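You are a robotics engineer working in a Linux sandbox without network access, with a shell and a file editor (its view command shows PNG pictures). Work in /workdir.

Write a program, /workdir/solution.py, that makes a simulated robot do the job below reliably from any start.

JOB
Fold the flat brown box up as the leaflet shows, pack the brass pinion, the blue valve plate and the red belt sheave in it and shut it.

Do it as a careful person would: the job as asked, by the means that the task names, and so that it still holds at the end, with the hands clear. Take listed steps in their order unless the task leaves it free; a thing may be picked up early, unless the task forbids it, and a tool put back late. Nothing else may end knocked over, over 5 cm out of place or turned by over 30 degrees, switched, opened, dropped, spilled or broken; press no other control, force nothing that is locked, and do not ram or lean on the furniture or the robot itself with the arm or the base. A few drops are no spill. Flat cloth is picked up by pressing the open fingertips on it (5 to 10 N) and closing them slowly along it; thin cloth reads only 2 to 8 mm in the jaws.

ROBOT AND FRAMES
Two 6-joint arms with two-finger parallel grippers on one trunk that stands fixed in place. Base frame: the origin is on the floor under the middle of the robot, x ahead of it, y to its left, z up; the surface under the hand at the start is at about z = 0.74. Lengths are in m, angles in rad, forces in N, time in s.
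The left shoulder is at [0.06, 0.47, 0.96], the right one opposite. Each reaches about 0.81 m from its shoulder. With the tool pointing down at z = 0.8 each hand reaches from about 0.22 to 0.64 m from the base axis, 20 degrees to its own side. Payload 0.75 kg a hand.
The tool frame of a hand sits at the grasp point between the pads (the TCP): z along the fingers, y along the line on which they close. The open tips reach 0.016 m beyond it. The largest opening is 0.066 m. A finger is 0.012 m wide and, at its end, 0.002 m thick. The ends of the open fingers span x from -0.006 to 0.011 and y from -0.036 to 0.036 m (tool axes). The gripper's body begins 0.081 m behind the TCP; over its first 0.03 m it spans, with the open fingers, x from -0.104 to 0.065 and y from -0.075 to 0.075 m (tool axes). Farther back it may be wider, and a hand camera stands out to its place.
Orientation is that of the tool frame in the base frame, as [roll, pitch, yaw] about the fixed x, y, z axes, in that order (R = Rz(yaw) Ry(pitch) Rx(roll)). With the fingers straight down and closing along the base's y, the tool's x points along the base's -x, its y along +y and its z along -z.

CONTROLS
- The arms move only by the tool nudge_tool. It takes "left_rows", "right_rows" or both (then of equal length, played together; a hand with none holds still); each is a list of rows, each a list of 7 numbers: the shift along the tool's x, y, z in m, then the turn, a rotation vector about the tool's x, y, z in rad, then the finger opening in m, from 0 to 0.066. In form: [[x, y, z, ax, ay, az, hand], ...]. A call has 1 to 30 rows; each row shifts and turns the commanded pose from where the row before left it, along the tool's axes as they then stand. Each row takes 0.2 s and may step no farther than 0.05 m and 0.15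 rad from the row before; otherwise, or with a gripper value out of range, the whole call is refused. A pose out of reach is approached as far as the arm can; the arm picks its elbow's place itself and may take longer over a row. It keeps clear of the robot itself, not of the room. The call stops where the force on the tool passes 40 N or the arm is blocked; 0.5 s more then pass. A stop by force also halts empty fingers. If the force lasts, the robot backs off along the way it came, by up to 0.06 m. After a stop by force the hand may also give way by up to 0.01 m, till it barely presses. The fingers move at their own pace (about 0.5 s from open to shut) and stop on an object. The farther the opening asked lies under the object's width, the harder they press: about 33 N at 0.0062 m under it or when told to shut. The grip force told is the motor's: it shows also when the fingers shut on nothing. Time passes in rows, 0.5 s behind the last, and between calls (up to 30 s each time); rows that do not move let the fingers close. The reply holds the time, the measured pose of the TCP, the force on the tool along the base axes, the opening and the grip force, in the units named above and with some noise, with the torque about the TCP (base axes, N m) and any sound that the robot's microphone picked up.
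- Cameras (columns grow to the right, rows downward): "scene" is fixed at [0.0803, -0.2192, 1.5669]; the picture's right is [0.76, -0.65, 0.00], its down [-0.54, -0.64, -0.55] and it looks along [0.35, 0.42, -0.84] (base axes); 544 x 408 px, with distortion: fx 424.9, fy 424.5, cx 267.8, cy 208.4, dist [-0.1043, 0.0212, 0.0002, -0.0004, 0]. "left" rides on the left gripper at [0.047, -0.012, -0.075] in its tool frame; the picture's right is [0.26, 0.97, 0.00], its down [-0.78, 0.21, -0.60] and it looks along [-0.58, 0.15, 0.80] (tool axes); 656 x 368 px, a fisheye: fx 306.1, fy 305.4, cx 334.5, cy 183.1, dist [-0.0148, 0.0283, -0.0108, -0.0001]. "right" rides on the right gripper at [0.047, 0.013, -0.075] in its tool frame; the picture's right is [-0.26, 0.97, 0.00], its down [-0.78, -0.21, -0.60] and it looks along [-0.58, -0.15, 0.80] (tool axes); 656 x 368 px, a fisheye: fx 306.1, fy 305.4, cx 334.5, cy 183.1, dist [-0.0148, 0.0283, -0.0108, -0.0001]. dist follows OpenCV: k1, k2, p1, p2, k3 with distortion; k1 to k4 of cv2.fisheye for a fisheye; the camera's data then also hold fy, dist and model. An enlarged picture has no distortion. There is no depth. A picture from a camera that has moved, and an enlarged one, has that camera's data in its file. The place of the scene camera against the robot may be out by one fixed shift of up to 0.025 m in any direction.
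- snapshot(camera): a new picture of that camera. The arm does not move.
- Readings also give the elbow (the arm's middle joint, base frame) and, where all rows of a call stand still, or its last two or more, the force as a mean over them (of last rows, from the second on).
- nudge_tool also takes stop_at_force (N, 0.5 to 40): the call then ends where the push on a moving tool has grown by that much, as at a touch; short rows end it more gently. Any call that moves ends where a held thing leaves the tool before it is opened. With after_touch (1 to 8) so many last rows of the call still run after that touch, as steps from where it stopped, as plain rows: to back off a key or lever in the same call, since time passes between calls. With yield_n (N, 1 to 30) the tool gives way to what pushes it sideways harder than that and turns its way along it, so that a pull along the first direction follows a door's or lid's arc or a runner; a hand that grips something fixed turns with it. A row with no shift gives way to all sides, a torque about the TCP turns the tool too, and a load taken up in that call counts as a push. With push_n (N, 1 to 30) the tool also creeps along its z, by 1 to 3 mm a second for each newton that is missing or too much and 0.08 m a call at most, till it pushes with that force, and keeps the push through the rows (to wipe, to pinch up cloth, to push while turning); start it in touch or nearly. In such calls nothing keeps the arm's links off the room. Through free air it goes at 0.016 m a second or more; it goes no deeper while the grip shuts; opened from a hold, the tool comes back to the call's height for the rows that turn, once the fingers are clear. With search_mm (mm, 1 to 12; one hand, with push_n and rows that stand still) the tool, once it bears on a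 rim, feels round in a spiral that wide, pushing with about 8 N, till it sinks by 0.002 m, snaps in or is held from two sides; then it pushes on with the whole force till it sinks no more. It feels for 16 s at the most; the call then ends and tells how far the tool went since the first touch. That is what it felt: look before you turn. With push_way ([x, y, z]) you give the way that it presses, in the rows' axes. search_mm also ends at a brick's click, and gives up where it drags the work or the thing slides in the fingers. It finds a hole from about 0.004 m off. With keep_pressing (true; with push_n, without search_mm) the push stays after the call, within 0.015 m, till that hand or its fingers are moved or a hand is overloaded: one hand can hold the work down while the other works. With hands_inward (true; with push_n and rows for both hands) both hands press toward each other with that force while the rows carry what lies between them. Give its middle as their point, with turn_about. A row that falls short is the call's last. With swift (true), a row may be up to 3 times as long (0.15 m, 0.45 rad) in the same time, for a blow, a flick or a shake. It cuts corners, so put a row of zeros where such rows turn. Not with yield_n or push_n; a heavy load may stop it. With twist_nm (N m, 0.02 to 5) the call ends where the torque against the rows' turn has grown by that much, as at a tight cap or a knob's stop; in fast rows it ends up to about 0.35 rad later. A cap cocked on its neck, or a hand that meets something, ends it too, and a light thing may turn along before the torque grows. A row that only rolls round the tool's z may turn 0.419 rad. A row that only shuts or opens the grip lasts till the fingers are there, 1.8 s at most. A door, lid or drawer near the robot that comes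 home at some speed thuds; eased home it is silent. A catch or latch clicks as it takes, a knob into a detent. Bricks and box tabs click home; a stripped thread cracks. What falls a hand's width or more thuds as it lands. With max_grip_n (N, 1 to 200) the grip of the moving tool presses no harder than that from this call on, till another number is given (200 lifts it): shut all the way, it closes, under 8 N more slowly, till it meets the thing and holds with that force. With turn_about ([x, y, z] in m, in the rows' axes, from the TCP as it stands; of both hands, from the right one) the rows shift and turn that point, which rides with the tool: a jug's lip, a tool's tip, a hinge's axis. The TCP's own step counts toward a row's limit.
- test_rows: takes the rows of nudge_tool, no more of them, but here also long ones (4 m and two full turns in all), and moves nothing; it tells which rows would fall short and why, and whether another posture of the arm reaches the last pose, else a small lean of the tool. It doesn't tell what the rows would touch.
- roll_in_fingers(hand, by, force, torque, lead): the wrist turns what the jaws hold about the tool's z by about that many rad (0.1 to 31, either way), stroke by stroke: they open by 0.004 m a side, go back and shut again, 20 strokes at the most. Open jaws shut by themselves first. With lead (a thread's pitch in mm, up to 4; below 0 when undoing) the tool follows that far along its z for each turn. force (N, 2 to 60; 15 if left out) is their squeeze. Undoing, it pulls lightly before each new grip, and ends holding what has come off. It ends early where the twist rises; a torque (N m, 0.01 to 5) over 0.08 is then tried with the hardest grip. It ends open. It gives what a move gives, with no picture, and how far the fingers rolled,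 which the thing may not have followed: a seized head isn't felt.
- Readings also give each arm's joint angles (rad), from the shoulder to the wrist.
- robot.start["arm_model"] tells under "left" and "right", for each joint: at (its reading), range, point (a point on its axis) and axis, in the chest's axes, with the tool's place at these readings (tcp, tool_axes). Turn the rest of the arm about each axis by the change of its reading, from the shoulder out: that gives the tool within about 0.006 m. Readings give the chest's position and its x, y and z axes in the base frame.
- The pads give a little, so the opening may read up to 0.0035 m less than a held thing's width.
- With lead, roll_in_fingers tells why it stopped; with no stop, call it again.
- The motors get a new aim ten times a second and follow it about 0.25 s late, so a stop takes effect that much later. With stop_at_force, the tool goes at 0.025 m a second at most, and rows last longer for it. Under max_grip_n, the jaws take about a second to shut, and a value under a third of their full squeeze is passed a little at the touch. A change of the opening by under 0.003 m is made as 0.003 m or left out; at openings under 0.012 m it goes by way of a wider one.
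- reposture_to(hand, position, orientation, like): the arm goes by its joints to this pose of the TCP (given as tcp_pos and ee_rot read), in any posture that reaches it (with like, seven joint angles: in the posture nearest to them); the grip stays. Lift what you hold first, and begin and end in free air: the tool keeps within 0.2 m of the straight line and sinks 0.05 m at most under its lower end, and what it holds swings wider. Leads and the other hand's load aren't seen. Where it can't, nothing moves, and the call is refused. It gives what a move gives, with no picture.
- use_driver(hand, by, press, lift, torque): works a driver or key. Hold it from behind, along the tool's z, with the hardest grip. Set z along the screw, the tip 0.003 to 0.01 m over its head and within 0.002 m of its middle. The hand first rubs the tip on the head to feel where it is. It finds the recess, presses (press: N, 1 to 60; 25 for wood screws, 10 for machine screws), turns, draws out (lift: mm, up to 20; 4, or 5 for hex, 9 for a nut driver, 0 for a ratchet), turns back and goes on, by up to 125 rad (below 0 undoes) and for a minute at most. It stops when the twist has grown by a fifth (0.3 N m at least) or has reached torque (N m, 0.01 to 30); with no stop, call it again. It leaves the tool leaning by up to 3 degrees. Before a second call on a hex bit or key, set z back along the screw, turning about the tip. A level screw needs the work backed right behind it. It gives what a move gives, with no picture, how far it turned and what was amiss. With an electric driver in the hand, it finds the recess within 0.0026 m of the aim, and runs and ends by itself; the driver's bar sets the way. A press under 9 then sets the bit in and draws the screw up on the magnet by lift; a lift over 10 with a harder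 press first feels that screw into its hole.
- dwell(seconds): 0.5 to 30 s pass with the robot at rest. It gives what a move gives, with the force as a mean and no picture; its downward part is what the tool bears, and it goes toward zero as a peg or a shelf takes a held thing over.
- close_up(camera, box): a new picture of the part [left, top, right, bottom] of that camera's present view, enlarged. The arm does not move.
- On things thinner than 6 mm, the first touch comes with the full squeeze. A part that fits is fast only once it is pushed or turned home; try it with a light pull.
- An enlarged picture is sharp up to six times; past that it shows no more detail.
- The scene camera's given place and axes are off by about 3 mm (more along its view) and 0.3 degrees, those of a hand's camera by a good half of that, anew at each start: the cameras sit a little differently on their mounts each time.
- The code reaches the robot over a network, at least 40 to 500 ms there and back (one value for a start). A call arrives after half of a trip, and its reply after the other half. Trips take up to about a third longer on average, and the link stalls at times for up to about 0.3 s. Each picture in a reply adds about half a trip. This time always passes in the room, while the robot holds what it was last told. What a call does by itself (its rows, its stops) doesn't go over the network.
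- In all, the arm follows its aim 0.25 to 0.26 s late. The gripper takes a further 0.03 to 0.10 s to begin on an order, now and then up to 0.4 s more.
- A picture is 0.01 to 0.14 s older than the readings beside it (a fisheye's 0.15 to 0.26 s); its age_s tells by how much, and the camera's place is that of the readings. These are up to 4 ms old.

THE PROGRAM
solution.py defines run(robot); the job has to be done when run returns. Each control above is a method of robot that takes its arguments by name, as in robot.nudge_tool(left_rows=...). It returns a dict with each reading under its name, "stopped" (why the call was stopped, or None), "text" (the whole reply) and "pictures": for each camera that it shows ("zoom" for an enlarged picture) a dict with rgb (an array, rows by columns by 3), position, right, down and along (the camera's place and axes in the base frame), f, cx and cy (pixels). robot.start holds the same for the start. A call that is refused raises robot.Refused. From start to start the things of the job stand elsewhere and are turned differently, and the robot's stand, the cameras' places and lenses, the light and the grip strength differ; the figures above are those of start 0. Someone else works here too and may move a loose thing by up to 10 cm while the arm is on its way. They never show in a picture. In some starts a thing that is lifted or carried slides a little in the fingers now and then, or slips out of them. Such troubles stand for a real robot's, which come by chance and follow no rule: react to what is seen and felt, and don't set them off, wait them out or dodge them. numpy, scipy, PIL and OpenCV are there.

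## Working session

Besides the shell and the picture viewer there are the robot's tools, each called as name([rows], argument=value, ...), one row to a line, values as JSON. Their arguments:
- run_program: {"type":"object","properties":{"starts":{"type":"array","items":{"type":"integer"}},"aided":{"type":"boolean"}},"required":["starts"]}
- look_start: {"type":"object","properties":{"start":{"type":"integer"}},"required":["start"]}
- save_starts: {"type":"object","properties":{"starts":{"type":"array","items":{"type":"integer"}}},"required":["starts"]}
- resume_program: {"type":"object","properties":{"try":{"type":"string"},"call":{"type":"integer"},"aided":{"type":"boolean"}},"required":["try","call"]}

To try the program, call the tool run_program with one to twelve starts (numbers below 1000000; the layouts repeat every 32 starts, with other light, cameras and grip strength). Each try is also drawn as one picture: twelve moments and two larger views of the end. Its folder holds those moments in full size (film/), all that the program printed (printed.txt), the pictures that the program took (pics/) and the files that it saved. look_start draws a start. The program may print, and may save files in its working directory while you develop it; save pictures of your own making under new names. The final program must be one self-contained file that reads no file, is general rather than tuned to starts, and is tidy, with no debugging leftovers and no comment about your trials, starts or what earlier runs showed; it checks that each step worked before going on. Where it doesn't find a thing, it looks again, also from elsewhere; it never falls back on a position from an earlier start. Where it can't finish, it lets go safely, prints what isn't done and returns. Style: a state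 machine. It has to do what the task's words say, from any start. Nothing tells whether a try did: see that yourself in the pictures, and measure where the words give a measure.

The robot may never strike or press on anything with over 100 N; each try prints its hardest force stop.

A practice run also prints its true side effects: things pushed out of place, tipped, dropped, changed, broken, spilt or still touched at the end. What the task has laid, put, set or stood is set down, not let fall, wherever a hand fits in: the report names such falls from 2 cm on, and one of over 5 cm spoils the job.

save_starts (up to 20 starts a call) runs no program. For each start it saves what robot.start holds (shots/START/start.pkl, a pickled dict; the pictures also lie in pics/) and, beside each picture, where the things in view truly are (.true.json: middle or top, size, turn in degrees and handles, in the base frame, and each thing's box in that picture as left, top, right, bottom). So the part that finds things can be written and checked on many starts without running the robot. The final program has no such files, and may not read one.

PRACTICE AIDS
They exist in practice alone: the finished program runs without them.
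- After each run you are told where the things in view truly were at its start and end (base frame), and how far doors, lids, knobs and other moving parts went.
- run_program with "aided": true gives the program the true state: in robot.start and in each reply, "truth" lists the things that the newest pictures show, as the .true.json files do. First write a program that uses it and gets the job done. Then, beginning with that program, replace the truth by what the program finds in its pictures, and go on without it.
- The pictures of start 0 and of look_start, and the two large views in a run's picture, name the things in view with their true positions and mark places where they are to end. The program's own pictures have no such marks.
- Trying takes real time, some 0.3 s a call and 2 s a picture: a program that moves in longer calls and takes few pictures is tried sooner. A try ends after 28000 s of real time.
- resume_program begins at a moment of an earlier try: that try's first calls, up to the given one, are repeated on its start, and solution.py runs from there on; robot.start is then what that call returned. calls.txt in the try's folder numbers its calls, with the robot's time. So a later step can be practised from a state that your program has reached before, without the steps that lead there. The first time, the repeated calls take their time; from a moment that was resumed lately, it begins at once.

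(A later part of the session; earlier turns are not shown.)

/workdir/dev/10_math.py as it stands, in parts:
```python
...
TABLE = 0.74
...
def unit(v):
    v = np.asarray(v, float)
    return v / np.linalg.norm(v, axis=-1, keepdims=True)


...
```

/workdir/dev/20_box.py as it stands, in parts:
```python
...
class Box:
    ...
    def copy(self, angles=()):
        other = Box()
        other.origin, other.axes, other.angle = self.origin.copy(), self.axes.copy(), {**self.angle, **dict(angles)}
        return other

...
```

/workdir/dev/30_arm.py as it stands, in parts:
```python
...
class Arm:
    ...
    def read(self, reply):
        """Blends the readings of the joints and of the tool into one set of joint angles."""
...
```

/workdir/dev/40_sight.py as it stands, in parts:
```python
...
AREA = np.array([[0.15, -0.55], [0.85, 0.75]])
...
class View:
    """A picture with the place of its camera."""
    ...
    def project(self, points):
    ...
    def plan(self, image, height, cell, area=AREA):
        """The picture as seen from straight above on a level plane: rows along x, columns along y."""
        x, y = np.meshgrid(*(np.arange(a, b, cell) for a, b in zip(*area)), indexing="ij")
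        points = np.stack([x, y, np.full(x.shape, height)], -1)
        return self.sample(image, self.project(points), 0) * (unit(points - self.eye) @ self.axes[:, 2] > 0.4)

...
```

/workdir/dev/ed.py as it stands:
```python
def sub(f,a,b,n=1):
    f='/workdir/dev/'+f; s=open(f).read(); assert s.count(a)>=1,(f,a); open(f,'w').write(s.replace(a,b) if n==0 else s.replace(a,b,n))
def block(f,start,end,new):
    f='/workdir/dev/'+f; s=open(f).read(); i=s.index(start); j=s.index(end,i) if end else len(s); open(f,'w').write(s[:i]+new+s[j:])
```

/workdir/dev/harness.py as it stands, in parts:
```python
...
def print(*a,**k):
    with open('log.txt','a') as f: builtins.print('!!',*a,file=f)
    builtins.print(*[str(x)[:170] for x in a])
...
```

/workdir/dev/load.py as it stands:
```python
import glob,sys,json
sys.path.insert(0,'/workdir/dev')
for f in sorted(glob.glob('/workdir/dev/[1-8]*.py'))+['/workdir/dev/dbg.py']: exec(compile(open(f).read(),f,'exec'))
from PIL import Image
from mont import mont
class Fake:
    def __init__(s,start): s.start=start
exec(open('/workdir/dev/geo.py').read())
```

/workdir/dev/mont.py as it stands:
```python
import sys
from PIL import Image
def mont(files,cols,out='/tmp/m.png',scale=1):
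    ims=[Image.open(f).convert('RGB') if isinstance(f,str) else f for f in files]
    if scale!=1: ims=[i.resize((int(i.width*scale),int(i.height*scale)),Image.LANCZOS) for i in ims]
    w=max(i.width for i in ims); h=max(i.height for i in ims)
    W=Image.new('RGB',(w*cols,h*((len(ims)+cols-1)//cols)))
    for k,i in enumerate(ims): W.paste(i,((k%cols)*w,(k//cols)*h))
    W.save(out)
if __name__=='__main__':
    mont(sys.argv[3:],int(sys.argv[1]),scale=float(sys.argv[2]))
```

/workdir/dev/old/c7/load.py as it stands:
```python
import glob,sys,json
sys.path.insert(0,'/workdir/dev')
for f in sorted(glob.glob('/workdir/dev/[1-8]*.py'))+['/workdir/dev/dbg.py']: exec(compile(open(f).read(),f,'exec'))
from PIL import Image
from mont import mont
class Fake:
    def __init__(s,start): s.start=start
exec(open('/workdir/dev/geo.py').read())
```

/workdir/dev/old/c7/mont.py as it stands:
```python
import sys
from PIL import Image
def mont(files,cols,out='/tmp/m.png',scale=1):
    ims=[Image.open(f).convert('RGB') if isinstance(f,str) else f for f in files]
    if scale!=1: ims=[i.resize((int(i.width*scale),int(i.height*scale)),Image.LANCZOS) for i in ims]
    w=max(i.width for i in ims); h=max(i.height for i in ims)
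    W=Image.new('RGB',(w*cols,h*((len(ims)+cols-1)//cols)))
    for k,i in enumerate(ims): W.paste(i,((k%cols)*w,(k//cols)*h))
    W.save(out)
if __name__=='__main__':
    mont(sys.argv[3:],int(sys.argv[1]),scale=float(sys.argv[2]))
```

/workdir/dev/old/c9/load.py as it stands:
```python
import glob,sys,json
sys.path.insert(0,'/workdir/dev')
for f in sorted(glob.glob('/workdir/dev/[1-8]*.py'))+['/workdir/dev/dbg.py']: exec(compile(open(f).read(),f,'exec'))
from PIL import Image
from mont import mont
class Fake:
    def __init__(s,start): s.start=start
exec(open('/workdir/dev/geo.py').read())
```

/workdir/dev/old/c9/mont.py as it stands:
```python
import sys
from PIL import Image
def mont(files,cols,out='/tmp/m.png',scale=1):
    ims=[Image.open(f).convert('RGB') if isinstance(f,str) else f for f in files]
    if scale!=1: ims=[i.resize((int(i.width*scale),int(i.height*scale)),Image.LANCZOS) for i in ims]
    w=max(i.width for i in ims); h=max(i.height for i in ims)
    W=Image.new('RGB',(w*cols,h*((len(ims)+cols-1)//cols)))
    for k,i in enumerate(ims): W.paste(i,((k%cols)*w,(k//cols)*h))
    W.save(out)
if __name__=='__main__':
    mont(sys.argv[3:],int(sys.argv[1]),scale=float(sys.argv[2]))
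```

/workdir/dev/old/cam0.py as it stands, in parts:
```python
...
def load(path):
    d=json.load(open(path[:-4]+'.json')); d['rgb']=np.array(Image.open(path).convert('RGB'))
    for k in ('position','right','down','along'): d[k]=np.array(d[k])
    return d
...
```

run_program(starts=[25], aided=true)

```text
start 25: the program ran to its end; ended at 15 s after 7 calls; force stops 0; side effects: none; picture: runs/104_start25/film.png
truly, at the start (base frame, m): flat brown box middle [0.437, 0.119, 0.741], turned -173.0 degrees; brass pinion middle [0.566, -0.262, 0.749], turned 81.0 degrees; flat brown box inside top [0.437, 0.117, 0.743], turned -173.0 degrees; blue valve plate middle [0.346, -0.183, 0.749], turned -91.0 degrees; red belt sheave middle [0.445, -0.294, 0.749], turned 108.0 degrees; flat brown box right side middle [0.324, 0.105, 0.741], turned to 0.0 degrees (shut 90.0, open 0.0); flat brown box right front ear middle [0.311, 0.206, 0.741], turned to -0.0 degrees (shut 90.0, open 0.0); flat brown box right back ear middle [0.336, 0.007, 0.741], turned to 0.0 degrees (shut 90.0, open 0.0); flat brown box front wall middle [0.425, 0.217, 0.741], turned to -0.0 degrees (shut 90.0, open 0.0); flat brown box wall top middle [0.422, 0.243, 0.741], turned to -0.0 degrees (shut 90.0, open 0.0); flat brown box back wall middle [0.45, 0.02, 0.741], turned to -0.0 degrees (shut 90.0, open 0.0); flat brown box right lid wing middle [0.358, -0.089, 0.741], turned to 0.0 degrees (shut 90.0, open 0.0); flat brown box lid flap middle [0.472, -0.162, 0.741], turned to 0.0 degrees (shut 90.0, open 0.0); flat brown box inner wall middle [0.418, 0.268, 0.741], turned to 0.0 degrees (shut 90.0, open 0.0); flat brown box lid middle [0.461, -0.073, 0.741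], turned to 0.0 degrees (shut 90.0, open 0.0); flat brown box left side middle [0.55, 0.133, 0.741], turned to 0.0 degrees (shut 90.0, open 0.0)
truly, at the end (base frame, m): flat brown box middle [0.437, 0.119, 0.741], turned -173.0 degrees; brass pinion middle [0.566, -0.262, 0.749], turned 81.0 degrees; flat brown box inside top [0.437, 0.117, 0.743], turned -173.0 degrees; blue valve plate middle [0.346, -0.183, 0.749], turned -91.0 degrees; red belt sheave middle [0.445, -0.294, 0.749], turned 108.0 degrees; flat brown box lid middle [0.461, -0.073, 0.741], turned to 0.0 degrees (shut 90.0, open 0.0); flat brown box back wall middle [0.45, 0.02, 0.741], turned to -0.0 degrees (shut 90.0, open 0.0); flat brown box right lid wing middle [0.358, -0.089, 0.741], turned to 0.0 degrees (shut 90.0, open 0.0); flat brown box lid flap middle [0.472, -0.162, 0.741], turned to 0.0 degrees (shut 90.0, open 0.0); flat brown box left lid wing middle [0.565, -0.063, 0.741], turned to 0.0 degrees (shut 90.0, open 0.0); flat brown box right back ear middle [0.336, 0.007, 0.741], turned to 0.0 degrees (shut 90.0, open 0.0); flat brown box left back ear middle [0.562, 0.035, 0.741], turned to 0.0 degrees (shut 90.0, open 0.0); flat brown box right side middle [0.324, 0.105, 0.741], turned to 0.0 degrees (shut 90.0, open 0.0); flat brown box left side middle [0.55, 0.133, 0.741], turned to 0.0 degrees (shut 90.0, open 0.0); flat brown box front wall middle [0.425, 0.217, 0.741], turned to -0.0 degrees (shut 90.0, open 0.0); flat brown box right front ear middle [0.311, 0.206, 0.741], turned to -0.0 degrees (shut 90.0, open 0.0)
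truly, parts that move: flat brown box right side turns from 90 (shut) to 0 (open) degrees: 0 at the start, 0 to 0 on the way, 0 at the end; flat brown box right front ear turns from 90 (shut) to 0 (open) degrees: -0 at the start, -0 to -0 on the way, -0 at the end; flat brown box right back ear turns from 90 (shut) to 0 (open) degrees: 0 at the start, 0 to 0 on the way, 0 at the end; flat brown box front wall turns from 90 (shut) to 0 (open) degrees: -0 at the start, -0 to -0 on the way, -0 at the end; flat brown box wall top turns from 90 (shut) to 0 (open) degrees: -0 at the start, -0 to -0 on the way, -0 at the end; flat brown box back wall turns from 90 (shut) to 0 (open) degrees: -0 at the start, -0 to -0 on the way, -0 at the end; flat brown box right lid wing turns from 90 (shut) to 0 (open) degrees: 0 at the start, 0 to 0 on the way, 0 at the end; flat brown box lid flap turns from 90 (shut) to 0 (open) degrees: 0 at the start, 0 to 0 on the way, 0 at the end
```

```bash
cd /workdir; cut -c1-300 runs/104_start25/log.txt; python3 dev/mont.py 2 1 runs/104_start25/p1.png runs/104_start25/p2.png
```

```text
{'name': 'brass pinion', 'centre': [0.566, -0.262, 0.749], 'size': [0.047, 0.047, 0.018], 'yaw': 81.0, 'tilt': 0, 'foot_top_z': [0.74, 0.758]}
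{'name': 'blue valve plate', 'centre': [0.346, -0.183, 0.749], 'size': [0.066, 0.04, 0.018], 'yaw': -91.0, 'tilt': 0, 'foot_top_z': [0.74, 0.758]}
{'name': 'red belt sheave', 'centre': [0.445, -0.294, 0.749], 'size': [0.05, 0.05, 0.018], 'yaw': 108.0, 'tilt': 0, 'foot_top_z': [0.74, 0.758]}
```

View /tmp/m.png

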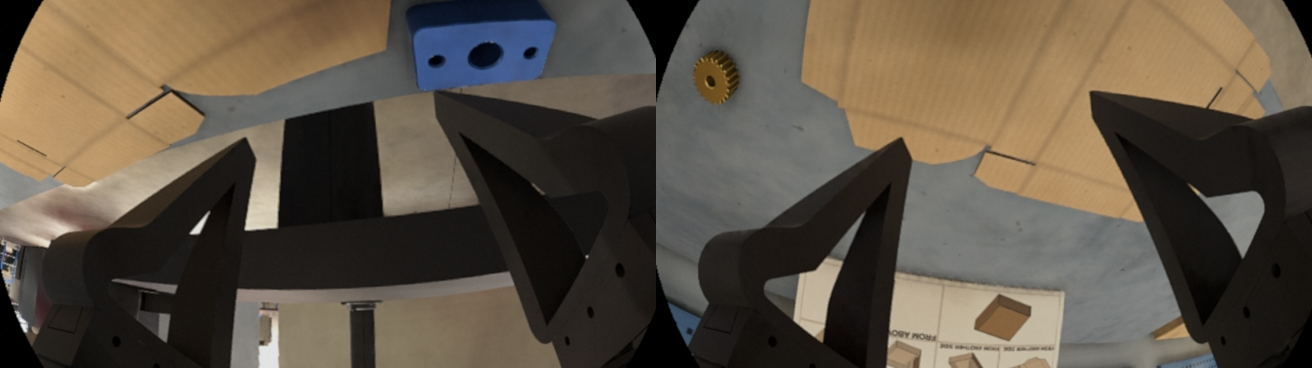

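```bash
cd /workdir; grep -n "def \|^class " dev/40_sight.py dev/45_parts.py | cut -c1-130; cat > /tmp/e.py <<'E'
exec(open('/workdir/dev/load.py').read())
import pickle,glob,json
P=pickle.load(open('/workdir/runs/104_start25/p.pkl','rb'))
v=View(P[0],'right'); print('eye',v.eye)
def hit(v,px,axis,val):
    r=v.rays(np.array([px],float))[0]; return np.round(v.eye+r*(val-v.eye[axis])/r[axis],3)
print('table edge',[hit(v,p,2,0.74) for p in ((285,118),(375,101),(600,74))])
for x in (0.15,0.17): print('plate',x,hit(v,(330,222),0,x),hit(v,(330,289),0,x))
for x in (0.0,0.05,0.1): print('column',x,hit(v,(281,200),0,x),hit(v,(381,200),0,x))
v=View(P[1],'right'); print('leaflet',[hit(v,p,2,0.74) for p in ((172,258),(409,290))])
L=[]
for f in sorted(glob.glob('/workdir/shots/*/pics/*scene.true.json')):
    d=json.load(open(f)); d=d if isinstance(d,list) else next(x for x in d.values() if isinstance(x,list))
    L+=[(t['centre'][:2],t['size'],t['yaw']) for t in d if t.get('name')=='leaflet']
print(L[:3],len(L))
E
python3 /tmp/e.py
```

```text
dev/40_sight.py:13:def balanced(picture):
dev/40_sight.py:26:def rimmed(patches, rim):
dev/40_sight.py:33:class View:
dev/40_sight.py:36:    def __init__(self, picture, camera, arm=None):
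dev/40_sight.py:53:    def correct(self, mount):
dev/40_sight.py:62:    def project(self, points):
dev/40_sight.py:80:    def plan(self, image, height, cell, area=AREA):
dev/40_sight.py:87:    def sample(image, pixels, outside=np.nan):
dev/40_sight.py:91:def twist(about, axes):
dev/40_sight.py:96:class Tracker:
dev/40_sight.py:99:    def __init__(self, arms):
dev/40_sight.py:110:    def forget(self, indices, spread):
dev/40_sight.py:114:    def loosen(self, mm=2.0, degrees=1.0):
dev/40_sight.py:120:    def expect(self, angles, spread):
dev/40_sight.py:125:    def doubt(self, crease):
dev/40_sight.py:129:    def apply(self, change):
dev/40_sight.py:140:    def influence(self, view, points, panels, gradient):
dev/40_sight.py:157:    def outline(self, view):
dev/40_sight.py:180:    def edges(view, pixels, normal, reach):
dev/40_sight.py:196:    def known(self, degrees):
dev/40_sight.py:200:    def stencil(self, box, eye, cell):
dev/40_sight.py:213:    def search(self, views, turn, reach, shape=()):
dev/40_sight.py:227:    def relocate(self, views, guesses):
dev/40_sight.py:237:    def cover(view, box, names):
dev/40_sight.py:246:    def scan(self, views, guesses):
dev/40_sight.py:257:    def misfit(self, views):
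dev/40_sight.py:263:    def leap(self, view, seen):
dev/40_sight.py:277:    def update(self, view, wide=False):
dev/45_parts.py:9:class Part:
dev/45_parts.py:10:    def __init__(self, name, paint, outline, spot):
dev/45_parts.py:17:    def footprint(self):
dev/45_parts.py:20:    def silhouette(self, eye, middle, yaw, cell, size):
dev/45_parts.py:28:    def fit(self, view, evidence, middle):
dev/45_parts.py:45:    def find(self, view, box):
dev/45_parts.py:62:def parts():
eye [ 0.442 -0.141  0.85 ]Traceback (most recent call last):
  File "/tmp/e.py", line 7, in <module>
    print('table edge',[hit(v,p,2,0.74) for p in ((285,118),(375,101),(600,74))])
                        ~~~^^^^^^^^^^^^
  File "/tmp/e.py", line 6, in hit
    r=v.rays(np.array([px],float))[0]; return np.round(v.eye+r*(val-v.eye[axis])/r[axis],3)
      ^^^^^^
AttributeError: 'View' object has no attribute 'rays'
```

```bash
cd /workdir; python3 - <<'E'
s=open('/tmp/e.py').read()
s=s.replace("r=v.rays(np.array([px],float))[0];","D=unit(np.random.default_rng(0).normal(size=(1500000,3))); D=D[D@np.array(v.picture['along'])>0.2]; r=D[np.nanargmin(np.linalg.norm(v.project(v.eye+D)-px,axis=1))];")
open('/tmp/e.py','w').write(s)
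E
python3 /tmp/e.py; sed -n 1,12p dev/40_sight.py; sed -n 196,236p dev/40_sight.py
```

```text
eye [ 0.442 -0.141  0.85 ]
table edge [array([ 0.318, -0.082,  0.74 ]), array([ 0.316, -0.133,  0.74 ]), array([ 0.315, -0.277,  0.74 ])]
plate 0.15 [ 0.15  -0.059  0.744] [ 0.15  -0.057  0.815]
plate 0.17 [ 0.17  -0.065  0.751] [ 0.17  -0.062  0.818]
column 0.0 [0.    0.07  0.639] [ 0.    -0.101  0.664]
column 0.05 [0.05  0.046 0.663] [ 0.05  -0.105  0.685]
column 0.1 [0.1   0.022 0.687] [ 0.1   -0.11   0.706]
leaflet [array([ 0.836, -0.104,  0.74 ]), array([0.742, 0.273, 0.74 ])]
[] 0


# Sight: the box's outline in the pictures tells its place, its creases and the errors of the arms

BOX, FOLDS = slice(0, 6), slice(6, 20)
JOINTS = {"left": slice(20, 26), "right": slice(35, 41)}
SHIFT = {"left": slice(26, 29), "right": slice(41, 44)}
MOUNT = {"left": slice(29, 35), "right": slice(44, 50), "scene": slice(50, 56)}
BLUR = slice(56, 62)
AREA = np.array([[0.15, -0.55], [0.85, 0.75]])


    def known(self, degrees):
        """The panels whose creases are known that well."""
        return [name for name in NAMES if all(self.doubt(crease) < degrees for crease in carried_by(name))]

    def stencil(self, box, eye, cell):
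        """The box's shadow on the table round its middle, as cast from the eye, with a rim of the other sign."""
        known, middle = self.known(10), 90
        sure, whole = np.zeros((2, 2 * middle + 1, 2 * middle + 1), np.uint8)
        for name in NAMES:
            axes, shift = box.frame(name)
            rays = np.array(PANELS[name][3]) / 1000 @ axes[:, :2].T + shift - eye
            stretch = 1 / np.maximum(rays[:, 2:] / (box.origin[2] - eye[2]), 0.1)
            corners = (eye + rays * stretch - box.origin)[:, 1::-1] / cell + middle
            for image in (sure, whole) if name in known and stretch.max() < 1.3 else (whole,):
                cv2.fillPoly(image, [np.int32(corners * 16)], 1, shift=4)
        return sure.astype(np.float32) - (cv2.dilate(sure, np.ones((9, 9))) > whole)

    def search(self, views, turn, reach, shape=()):
        """The place near the present one where the box covers most card, and how many square m of it."""
        cell, best, box = 0.004, (-np.inf, None), self.box.copy(shape)
        plans = [view.plan(view.card.astype(np.float32) - view.table, TABLE + 2 * HALF, cell) for view in views]
        places = AREA[0] + cell * np.moveaxis(np.indices(plans[0].shape), 0, -1)
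        too_far = np.linalg.norm(places - self.box.origin[:2], axis=-1) > reach
        for yaw in self.box.yaw + np.radians(np.arange(-turn, turn, 3)):
            box.axes = rz(yaw)
            score = sum(cv2.filter2D(plan, -1, self.stencil(box, view.eye, cell), borderType=cv2.BORDER_CONSTANT)
                        for view, plan in zip(views, plans)) * cell ** 2 - too_far
            if score.max() > best[0]:
                best = score.max(), Box(*places.reshape(-1, 2)[score.argmax()], yaw)
        return best[1], best[0]

    def relocate(self, views, guesses):
        """Searches for the box in its present shape and in a sample of the guesses at it."""
        shapes = [{}] + guesses[::max(1, len(guesses) // 9)]
        seen, area = max((self.search(views, 45, 0.16, shape) for shape in shapes), key=lambda match: match[1])
        if area < 0.012:
            raise Trouble("the box is out of sight")
        self.box.origin, self.box.axes = seen.origin, seen.axes
        self.loosen(12, 4)

    @staticmethod
```

```bash
cd /workdir; sed -n 13,89p dev/40_sight.py; ls shots | tr '\n' ' '; ls shots/8 shots/8/pics | tr '\n' ' '
```

```text
def balanced(picture):
    """The picture without its colour cast, as told by the robot's own dark grey parts."""
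    rgb = cv2.GaussianBlur(np.asarray(picture, np.float32), (0, 0), 0.7)
    bright, clipped = rgb.mean(2), rgb[..., 0] > 245
    grey = rgb[(bright > 12) & (bright < np.clip(np.percentile(bright, 30), 30, 70))]
    grey = grey[np.ptp(grey, axis=1) < 0.45 * grey.mean(1)]
    if len(grey) > 500:
        rgb /= np.median(grey / grey.mean(1, keepdims=True), 0) ** 0.85
    red, green, blue = rgb.transpose(2, 0, 1)
    red[clipped] = np.maximum(red, green + 0.67 * (green - blue))[clipped]
    return rgb


def rimmed(patches, rim):
    """Those patches whose border has a good share of the rim's colour."""
    count, labels = cv2.connectedComponents(np.uint8(patches))
    borders = np.int32(cv2.dilate(np.float32(labels), np.ones((5, 5))))[~patches]
    return patches & (np.bincount(borders, rim[~patches], count) > 0.25 * np.bincount(borders, minlength=count))[labels]


class View:
    """A picture with the place of its camera."""

    def __init__(self, picture, camera, arm=None):
        self.picture, self.camera, self.arm = picture, camera, arm
        self.q = arm.q.copy() if arm else None
        self.told = (np.array(picture["position"]), Rotation.from_matrix(
            np.stack([picture["right"], picture["down"], picture["along"]], 1)).as_matrix())
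        self.eye, self.axes = self.told
        self.rgb = balanced(picture["rgb"])
        red, green, blue = self.rgb.transpose(2, 0, 1)
        self.bright, self.warmth = self.rgb.mean(2), np.log((red + 5) / (blue + 5))
        self.yellowness = (green - blue) / np.maximum(red - blue, 1)
        self.card = (self.warmth > 0.22) & (self.warmth < 0.8) & (np.abs(self.yellowness - 0.6) < 0.25) & (self.bright > 35)
        self.table = (self.warmth < -0.04) & (self.warmth > -0.45) & (self.bright > 45)
        yellow = (self.warmth > 0.2) & (self.yellowness > np.interp(self.warmth, (0.5, 0.7), (0.72, 0.52)))
        self.paint = {"red": (self.warmth > 0.45) & (np.abs(self.yellowness) < 0.3),
                      "blue": (self.warmth < -0.55) & (self.bright > 15),
                      "brass": yellow | rimmed(np.asarray(picture["rgb"])[..., 0] > 238, yellow)}

    def correct(self, mount):
        """Puts the camera where the errors of its arm and of its mount say that it is."""
        self.eye, self.axes = self.told
        if self.arm:
            (read_tip, read_axes, _), (tip, axes) = self.arm.chain(self.q), self.arm.place(self.q)
            turn = axes @ read_axes.T
            self.eye, self.axes = tip + turn @ (self.eye - read_tip), turn @ self.axes
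        self.eye, self.axes = self.eye + self.axes @ mount[:3], self.axes @ rotation(mount[3:])

    def project(self, points):
        x, y, z = np.moveaxis((points - self.eye) @ self.axes, -1, 0)
        model, k = self.picture.get("model"), self.picture.get("dist")
        if model == "fisheye":
            r = np.hypot(x, y) + 1e-12
            t = np.arctan2(r, z)
            scale = t * np.polyval([*k[::-1], 1], np.minimum(t, 1.4) ** 2) / r
            a, b = x * scale, y * scale
        else:
            a, b = x / np.maximum(z, 1e-3), y / np.maximum(z, 1e-3)
            if model == "radial":
                r2 = np.minimum(a * a + b * b, 1.5)
                scale = np.polyval([k[4], k[1], k[0], 1], r2)
                a, b = (a * scale + 2 * k[2] * a * b + k[3] * (r2 + 2 * a * a),
                        b * scale + k[2] * (r2 + 2 * b * b) + 2 * k[3] * a * b)
        f = self.picture["f"]
        return np.stack([f * a + self.picture["cx"], self.picture.get("fy", f) * b + self.picture["cy"]], -1)

    def plan(self, image, height, cell, area=AREA):
        """The picture as seen from straight above on a level plane: rows along x, columns along y."""
        x, y = np.meshgrid(*(np.arange(a, b, cell) for a, b in zip(*area)), indexing="ij")
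        points = np.stack([x, y, np.full(x.shape, height)], -1)
        return self.sample(image, self.project(points), 0) * (unit(points - self.eye) @ self.axes[:, 2] > 0.4)

    @staticmethod
    def sample(image, pixels, outside=np.nan):
        return map_coordinates(image.astype(np.float32), [pixels[..., 1], pixels[..., 0]], order=1, cval=outside)

0 1 10 11 12 13 14 15 2 3 4 5 6 7 8 9 shots/8: pics start.pkl  shots/8/pics: 000_left.json 000_left.png 000_left.true.json 000_right.json 000_right.png 000_right.true.json 000_scene.json 000_scene.png 000_scene.true.json 
```

save_starts(starts=[16,17,18,19,20,21,22,23,24,25,57,89,121,153])

```text
shots/16: start.pkl, pics/000_scene.true.json, pics/000_right.true.json, pics/000_left.true.json
shots/17: start.pkl, pics/000_scene.true.json, pics/000_right.true.json, pics/000_left.true.json
shots/18: start.pkl, pics/000_scene.true.json, pics/000_right.true.json, pics/000_left.true.json
shots/19: start.pkl, pics/000_scene.true.json, pics/000_right.true.json, pics/000_left.true.json
shots/20: start.pkl, pics/000_scene.true.json, pics/000_right.true.json, pics/000_left.true.json
shots/21: start.pkl, pics/000_scene.true.json, pics/000_right.true.json, pics/000_left.true.json
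shots/22: start.pkl, pics/000_scene.true.json, pics/000_right.true.json, pics/000_left.true.json
shots/23: start.pkl, pics/000_scene.true.json, pics/000_right.true.json, pics/000_left.true.json
shots/24: start.pkl, pics/000_scene.true.json, pics/000_right.true.json, pics/000_left.true.json
shots/25: start.pkl, pics/000_scene.true.json, pics/000_right.true.json, pics/000_left.true.json
shots/57: start.pkl, pics/000_scene.true.json, pics/000_right.true.json, pics/000_left.true.json
shots/89: start.pkl, pics/000_scene.true.json, pics/000_right.true.json, pics/000_left.true.json
shots/121: start.pkl, pics/000_scene.true.json, pics/000_right.true.json, pics/000_left.true.json
shots/153: start.pkl, pics/000_scene.true.json, pics/000_right.true.json, pics/000_left.true.json
```

```bash
cd /workdir; cat > dev/plans.py <<'E'
# top-down montage of the start pictures: python3 dev/plans.py cell cols starts...
exec(open('/workdir/dev/load.py').read())
import pickle,sys,json
A=np.array([[0.10,-0.5],[0.95,0.6]]); cell=float(sys.argv[1]); cols=int(sys.argv[2]); ims=[]
for s in sys.argv[3:]:
    v=View(pickle.load(open(f'/workdir/shots/{s}/start.pkl','rb'))['pictures']['scene'],'scene')
    im=np.dstack([v.plan(v.rgb[...,c],TABLE,cell,A) for c in (2,1,0)]).clip(0,255).astype(np.uint8).copy()
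    for x in (0.2,0.3,0.6): im[int((x-A[0,0])/cell),::4]=(0,255,255) if x==0.3 else (255,255,255)
    im[::4,int(-A[0,1]/cell)]=255
    im=im[::-1,::-1].copy(); cv2.putText(im,s,(3,14),0,0.5,(0,255,0),1); ims.append(im)
ims+=[ims[0]*0]*(-len(ims)%cols)
cv2.imwrite('/tmp/m.png',np.vstack([np.hstack(ims[i:i+cols]) for i in range(0,len(ims),cols)]))
E
python3 dev/plans.py 0.0048 6 $(seq 0 25) 57 89 121 153
```

```text
(no output)
```

View /tmp/m.png

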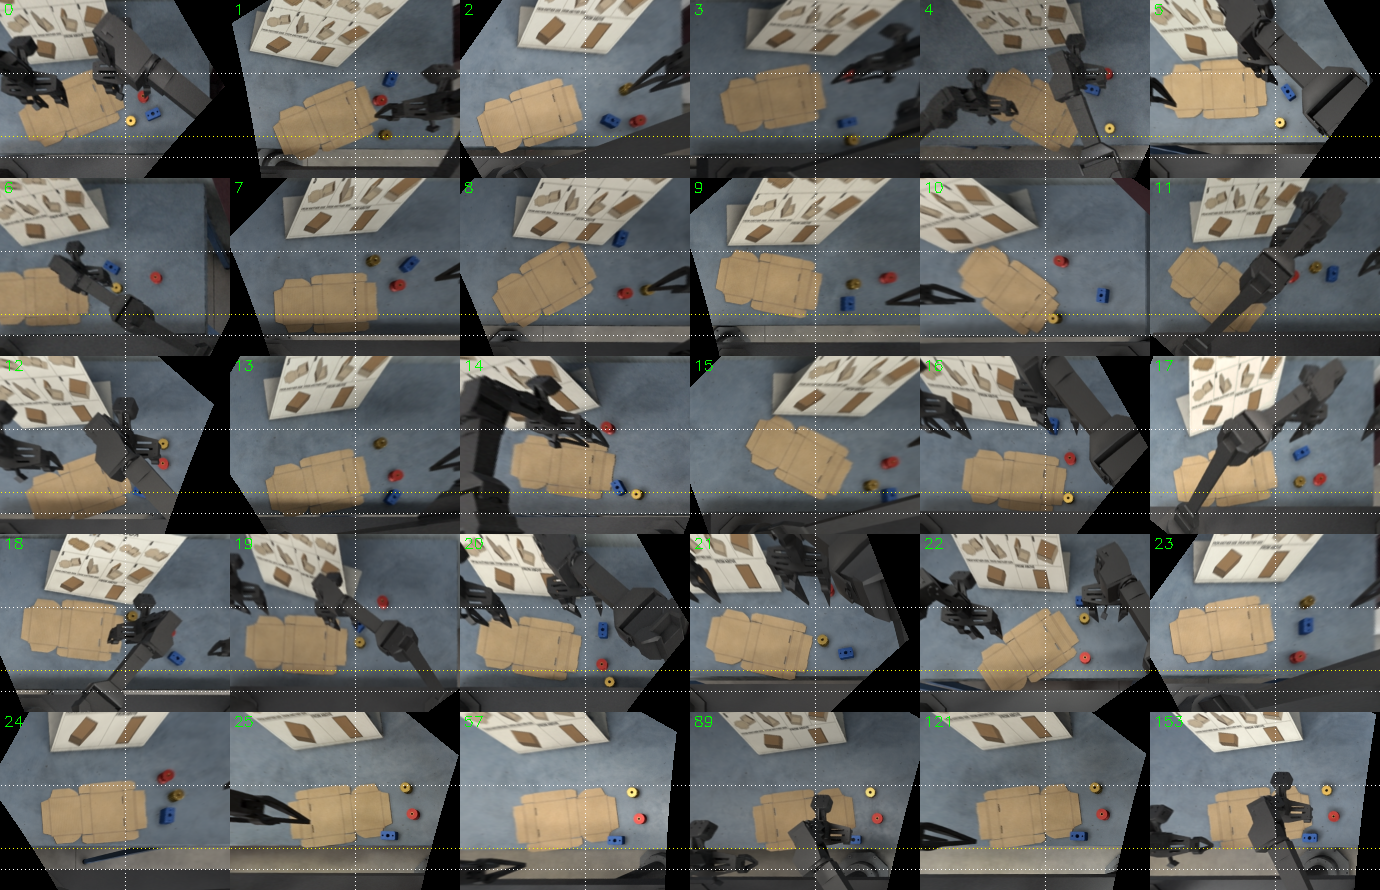

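```bash
cd /workdir; python3 - <<'E'
exec(open('dev/ed.py').read())
sub('40_sight.py',"""    @staticmethod
    def sample(image""",'''    def table_limits(self):
        """The least x and the least y up to which the picture shows the table's top."""
        cell = 0.004
        top = cv2.morphologyEx(np.uint8(self.plan(self.table, TABLE, cell) > 0.5), cv2.MORPH_OPEN, np.ones((5, 5)))
        _, labels, stats, _ = cv2.connectedComponentsWithStats(top)
        reaches = AREA[0, 0] + cell * (stats[:, cv2.CC_STAT_TOP] + stats[:, cv2.CC_STAT_HEIGHT])
        top = top * (reaches > 0.45)[labels]
        return AREA[0] + cell * np.array([np.argmax(np.r_[top.sum(axis) * cell > 0.06, True]) for axis in (1, 0)])

    @staticmethod
    def sample(image''')
s=open('dev/plans.py').read()
s=s.replace("    for x in (0.2,0.3,0.6)","    lim=v.table_limits(); print(s,np.round(lim,2),end=' '); im[v.plan(v.table,TABLE,cell,A)>0.5,1]+=40; im[max(0,int((lim[0]-A[0,0])/cell))]=(0,0,255); im[:,max(0,int((lim[1]-A[0,1])/cell))]=(0,0,255)\n    for x in ()").replace("    im[::4,int(-A[0,1]/cell)]=255\n","")
open('dev/plans.py','w').write(s)
E
python3 dev/plans.py 0.0048 6 $(seq 0 25) 57 89 121 153
```

```text
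0 [ 0.2 -0.4] 1 [ 0.24 -0.47] 2 [ 0.24 -0.46] 3 [ 0.21 -0.53] 4 [ 0.25 -0.55] 5 [ 0.25 -0.42] 6 [ 0.19 -0.39] 7 [ 0.21 -0.55] 8 [ 0.25 -0.52] 9 [ 0.25 -0.55] 10 [ 0.19 -0.55] 11 [ 0.21 -0.52] 12 [ 0.2  -0.41] 13 [ 0.2  -0.51] 14 [ 0.18 -0.55] 15 [ 0.2  -0.55] 16 [ 0.21 -0.37] 17 [ 0.22 -0.47] 18 [ 0.21 -0.51] 19 [ 0.22 -0.55] 20 [ 0.21 -0.39] 21 [ 0.25 -0.39] 22 [ 0.24 -0.55] 23 [ 0.26 -0.48] 24 [ 0.3  -0.55] 25 [ 0.31 -0.48] 57 [ 0.29 -0.43] 89 [ 0.29 -0.52] 121 [ 0.31 -0.47] 153 [ 0.3  -0.46] 
```

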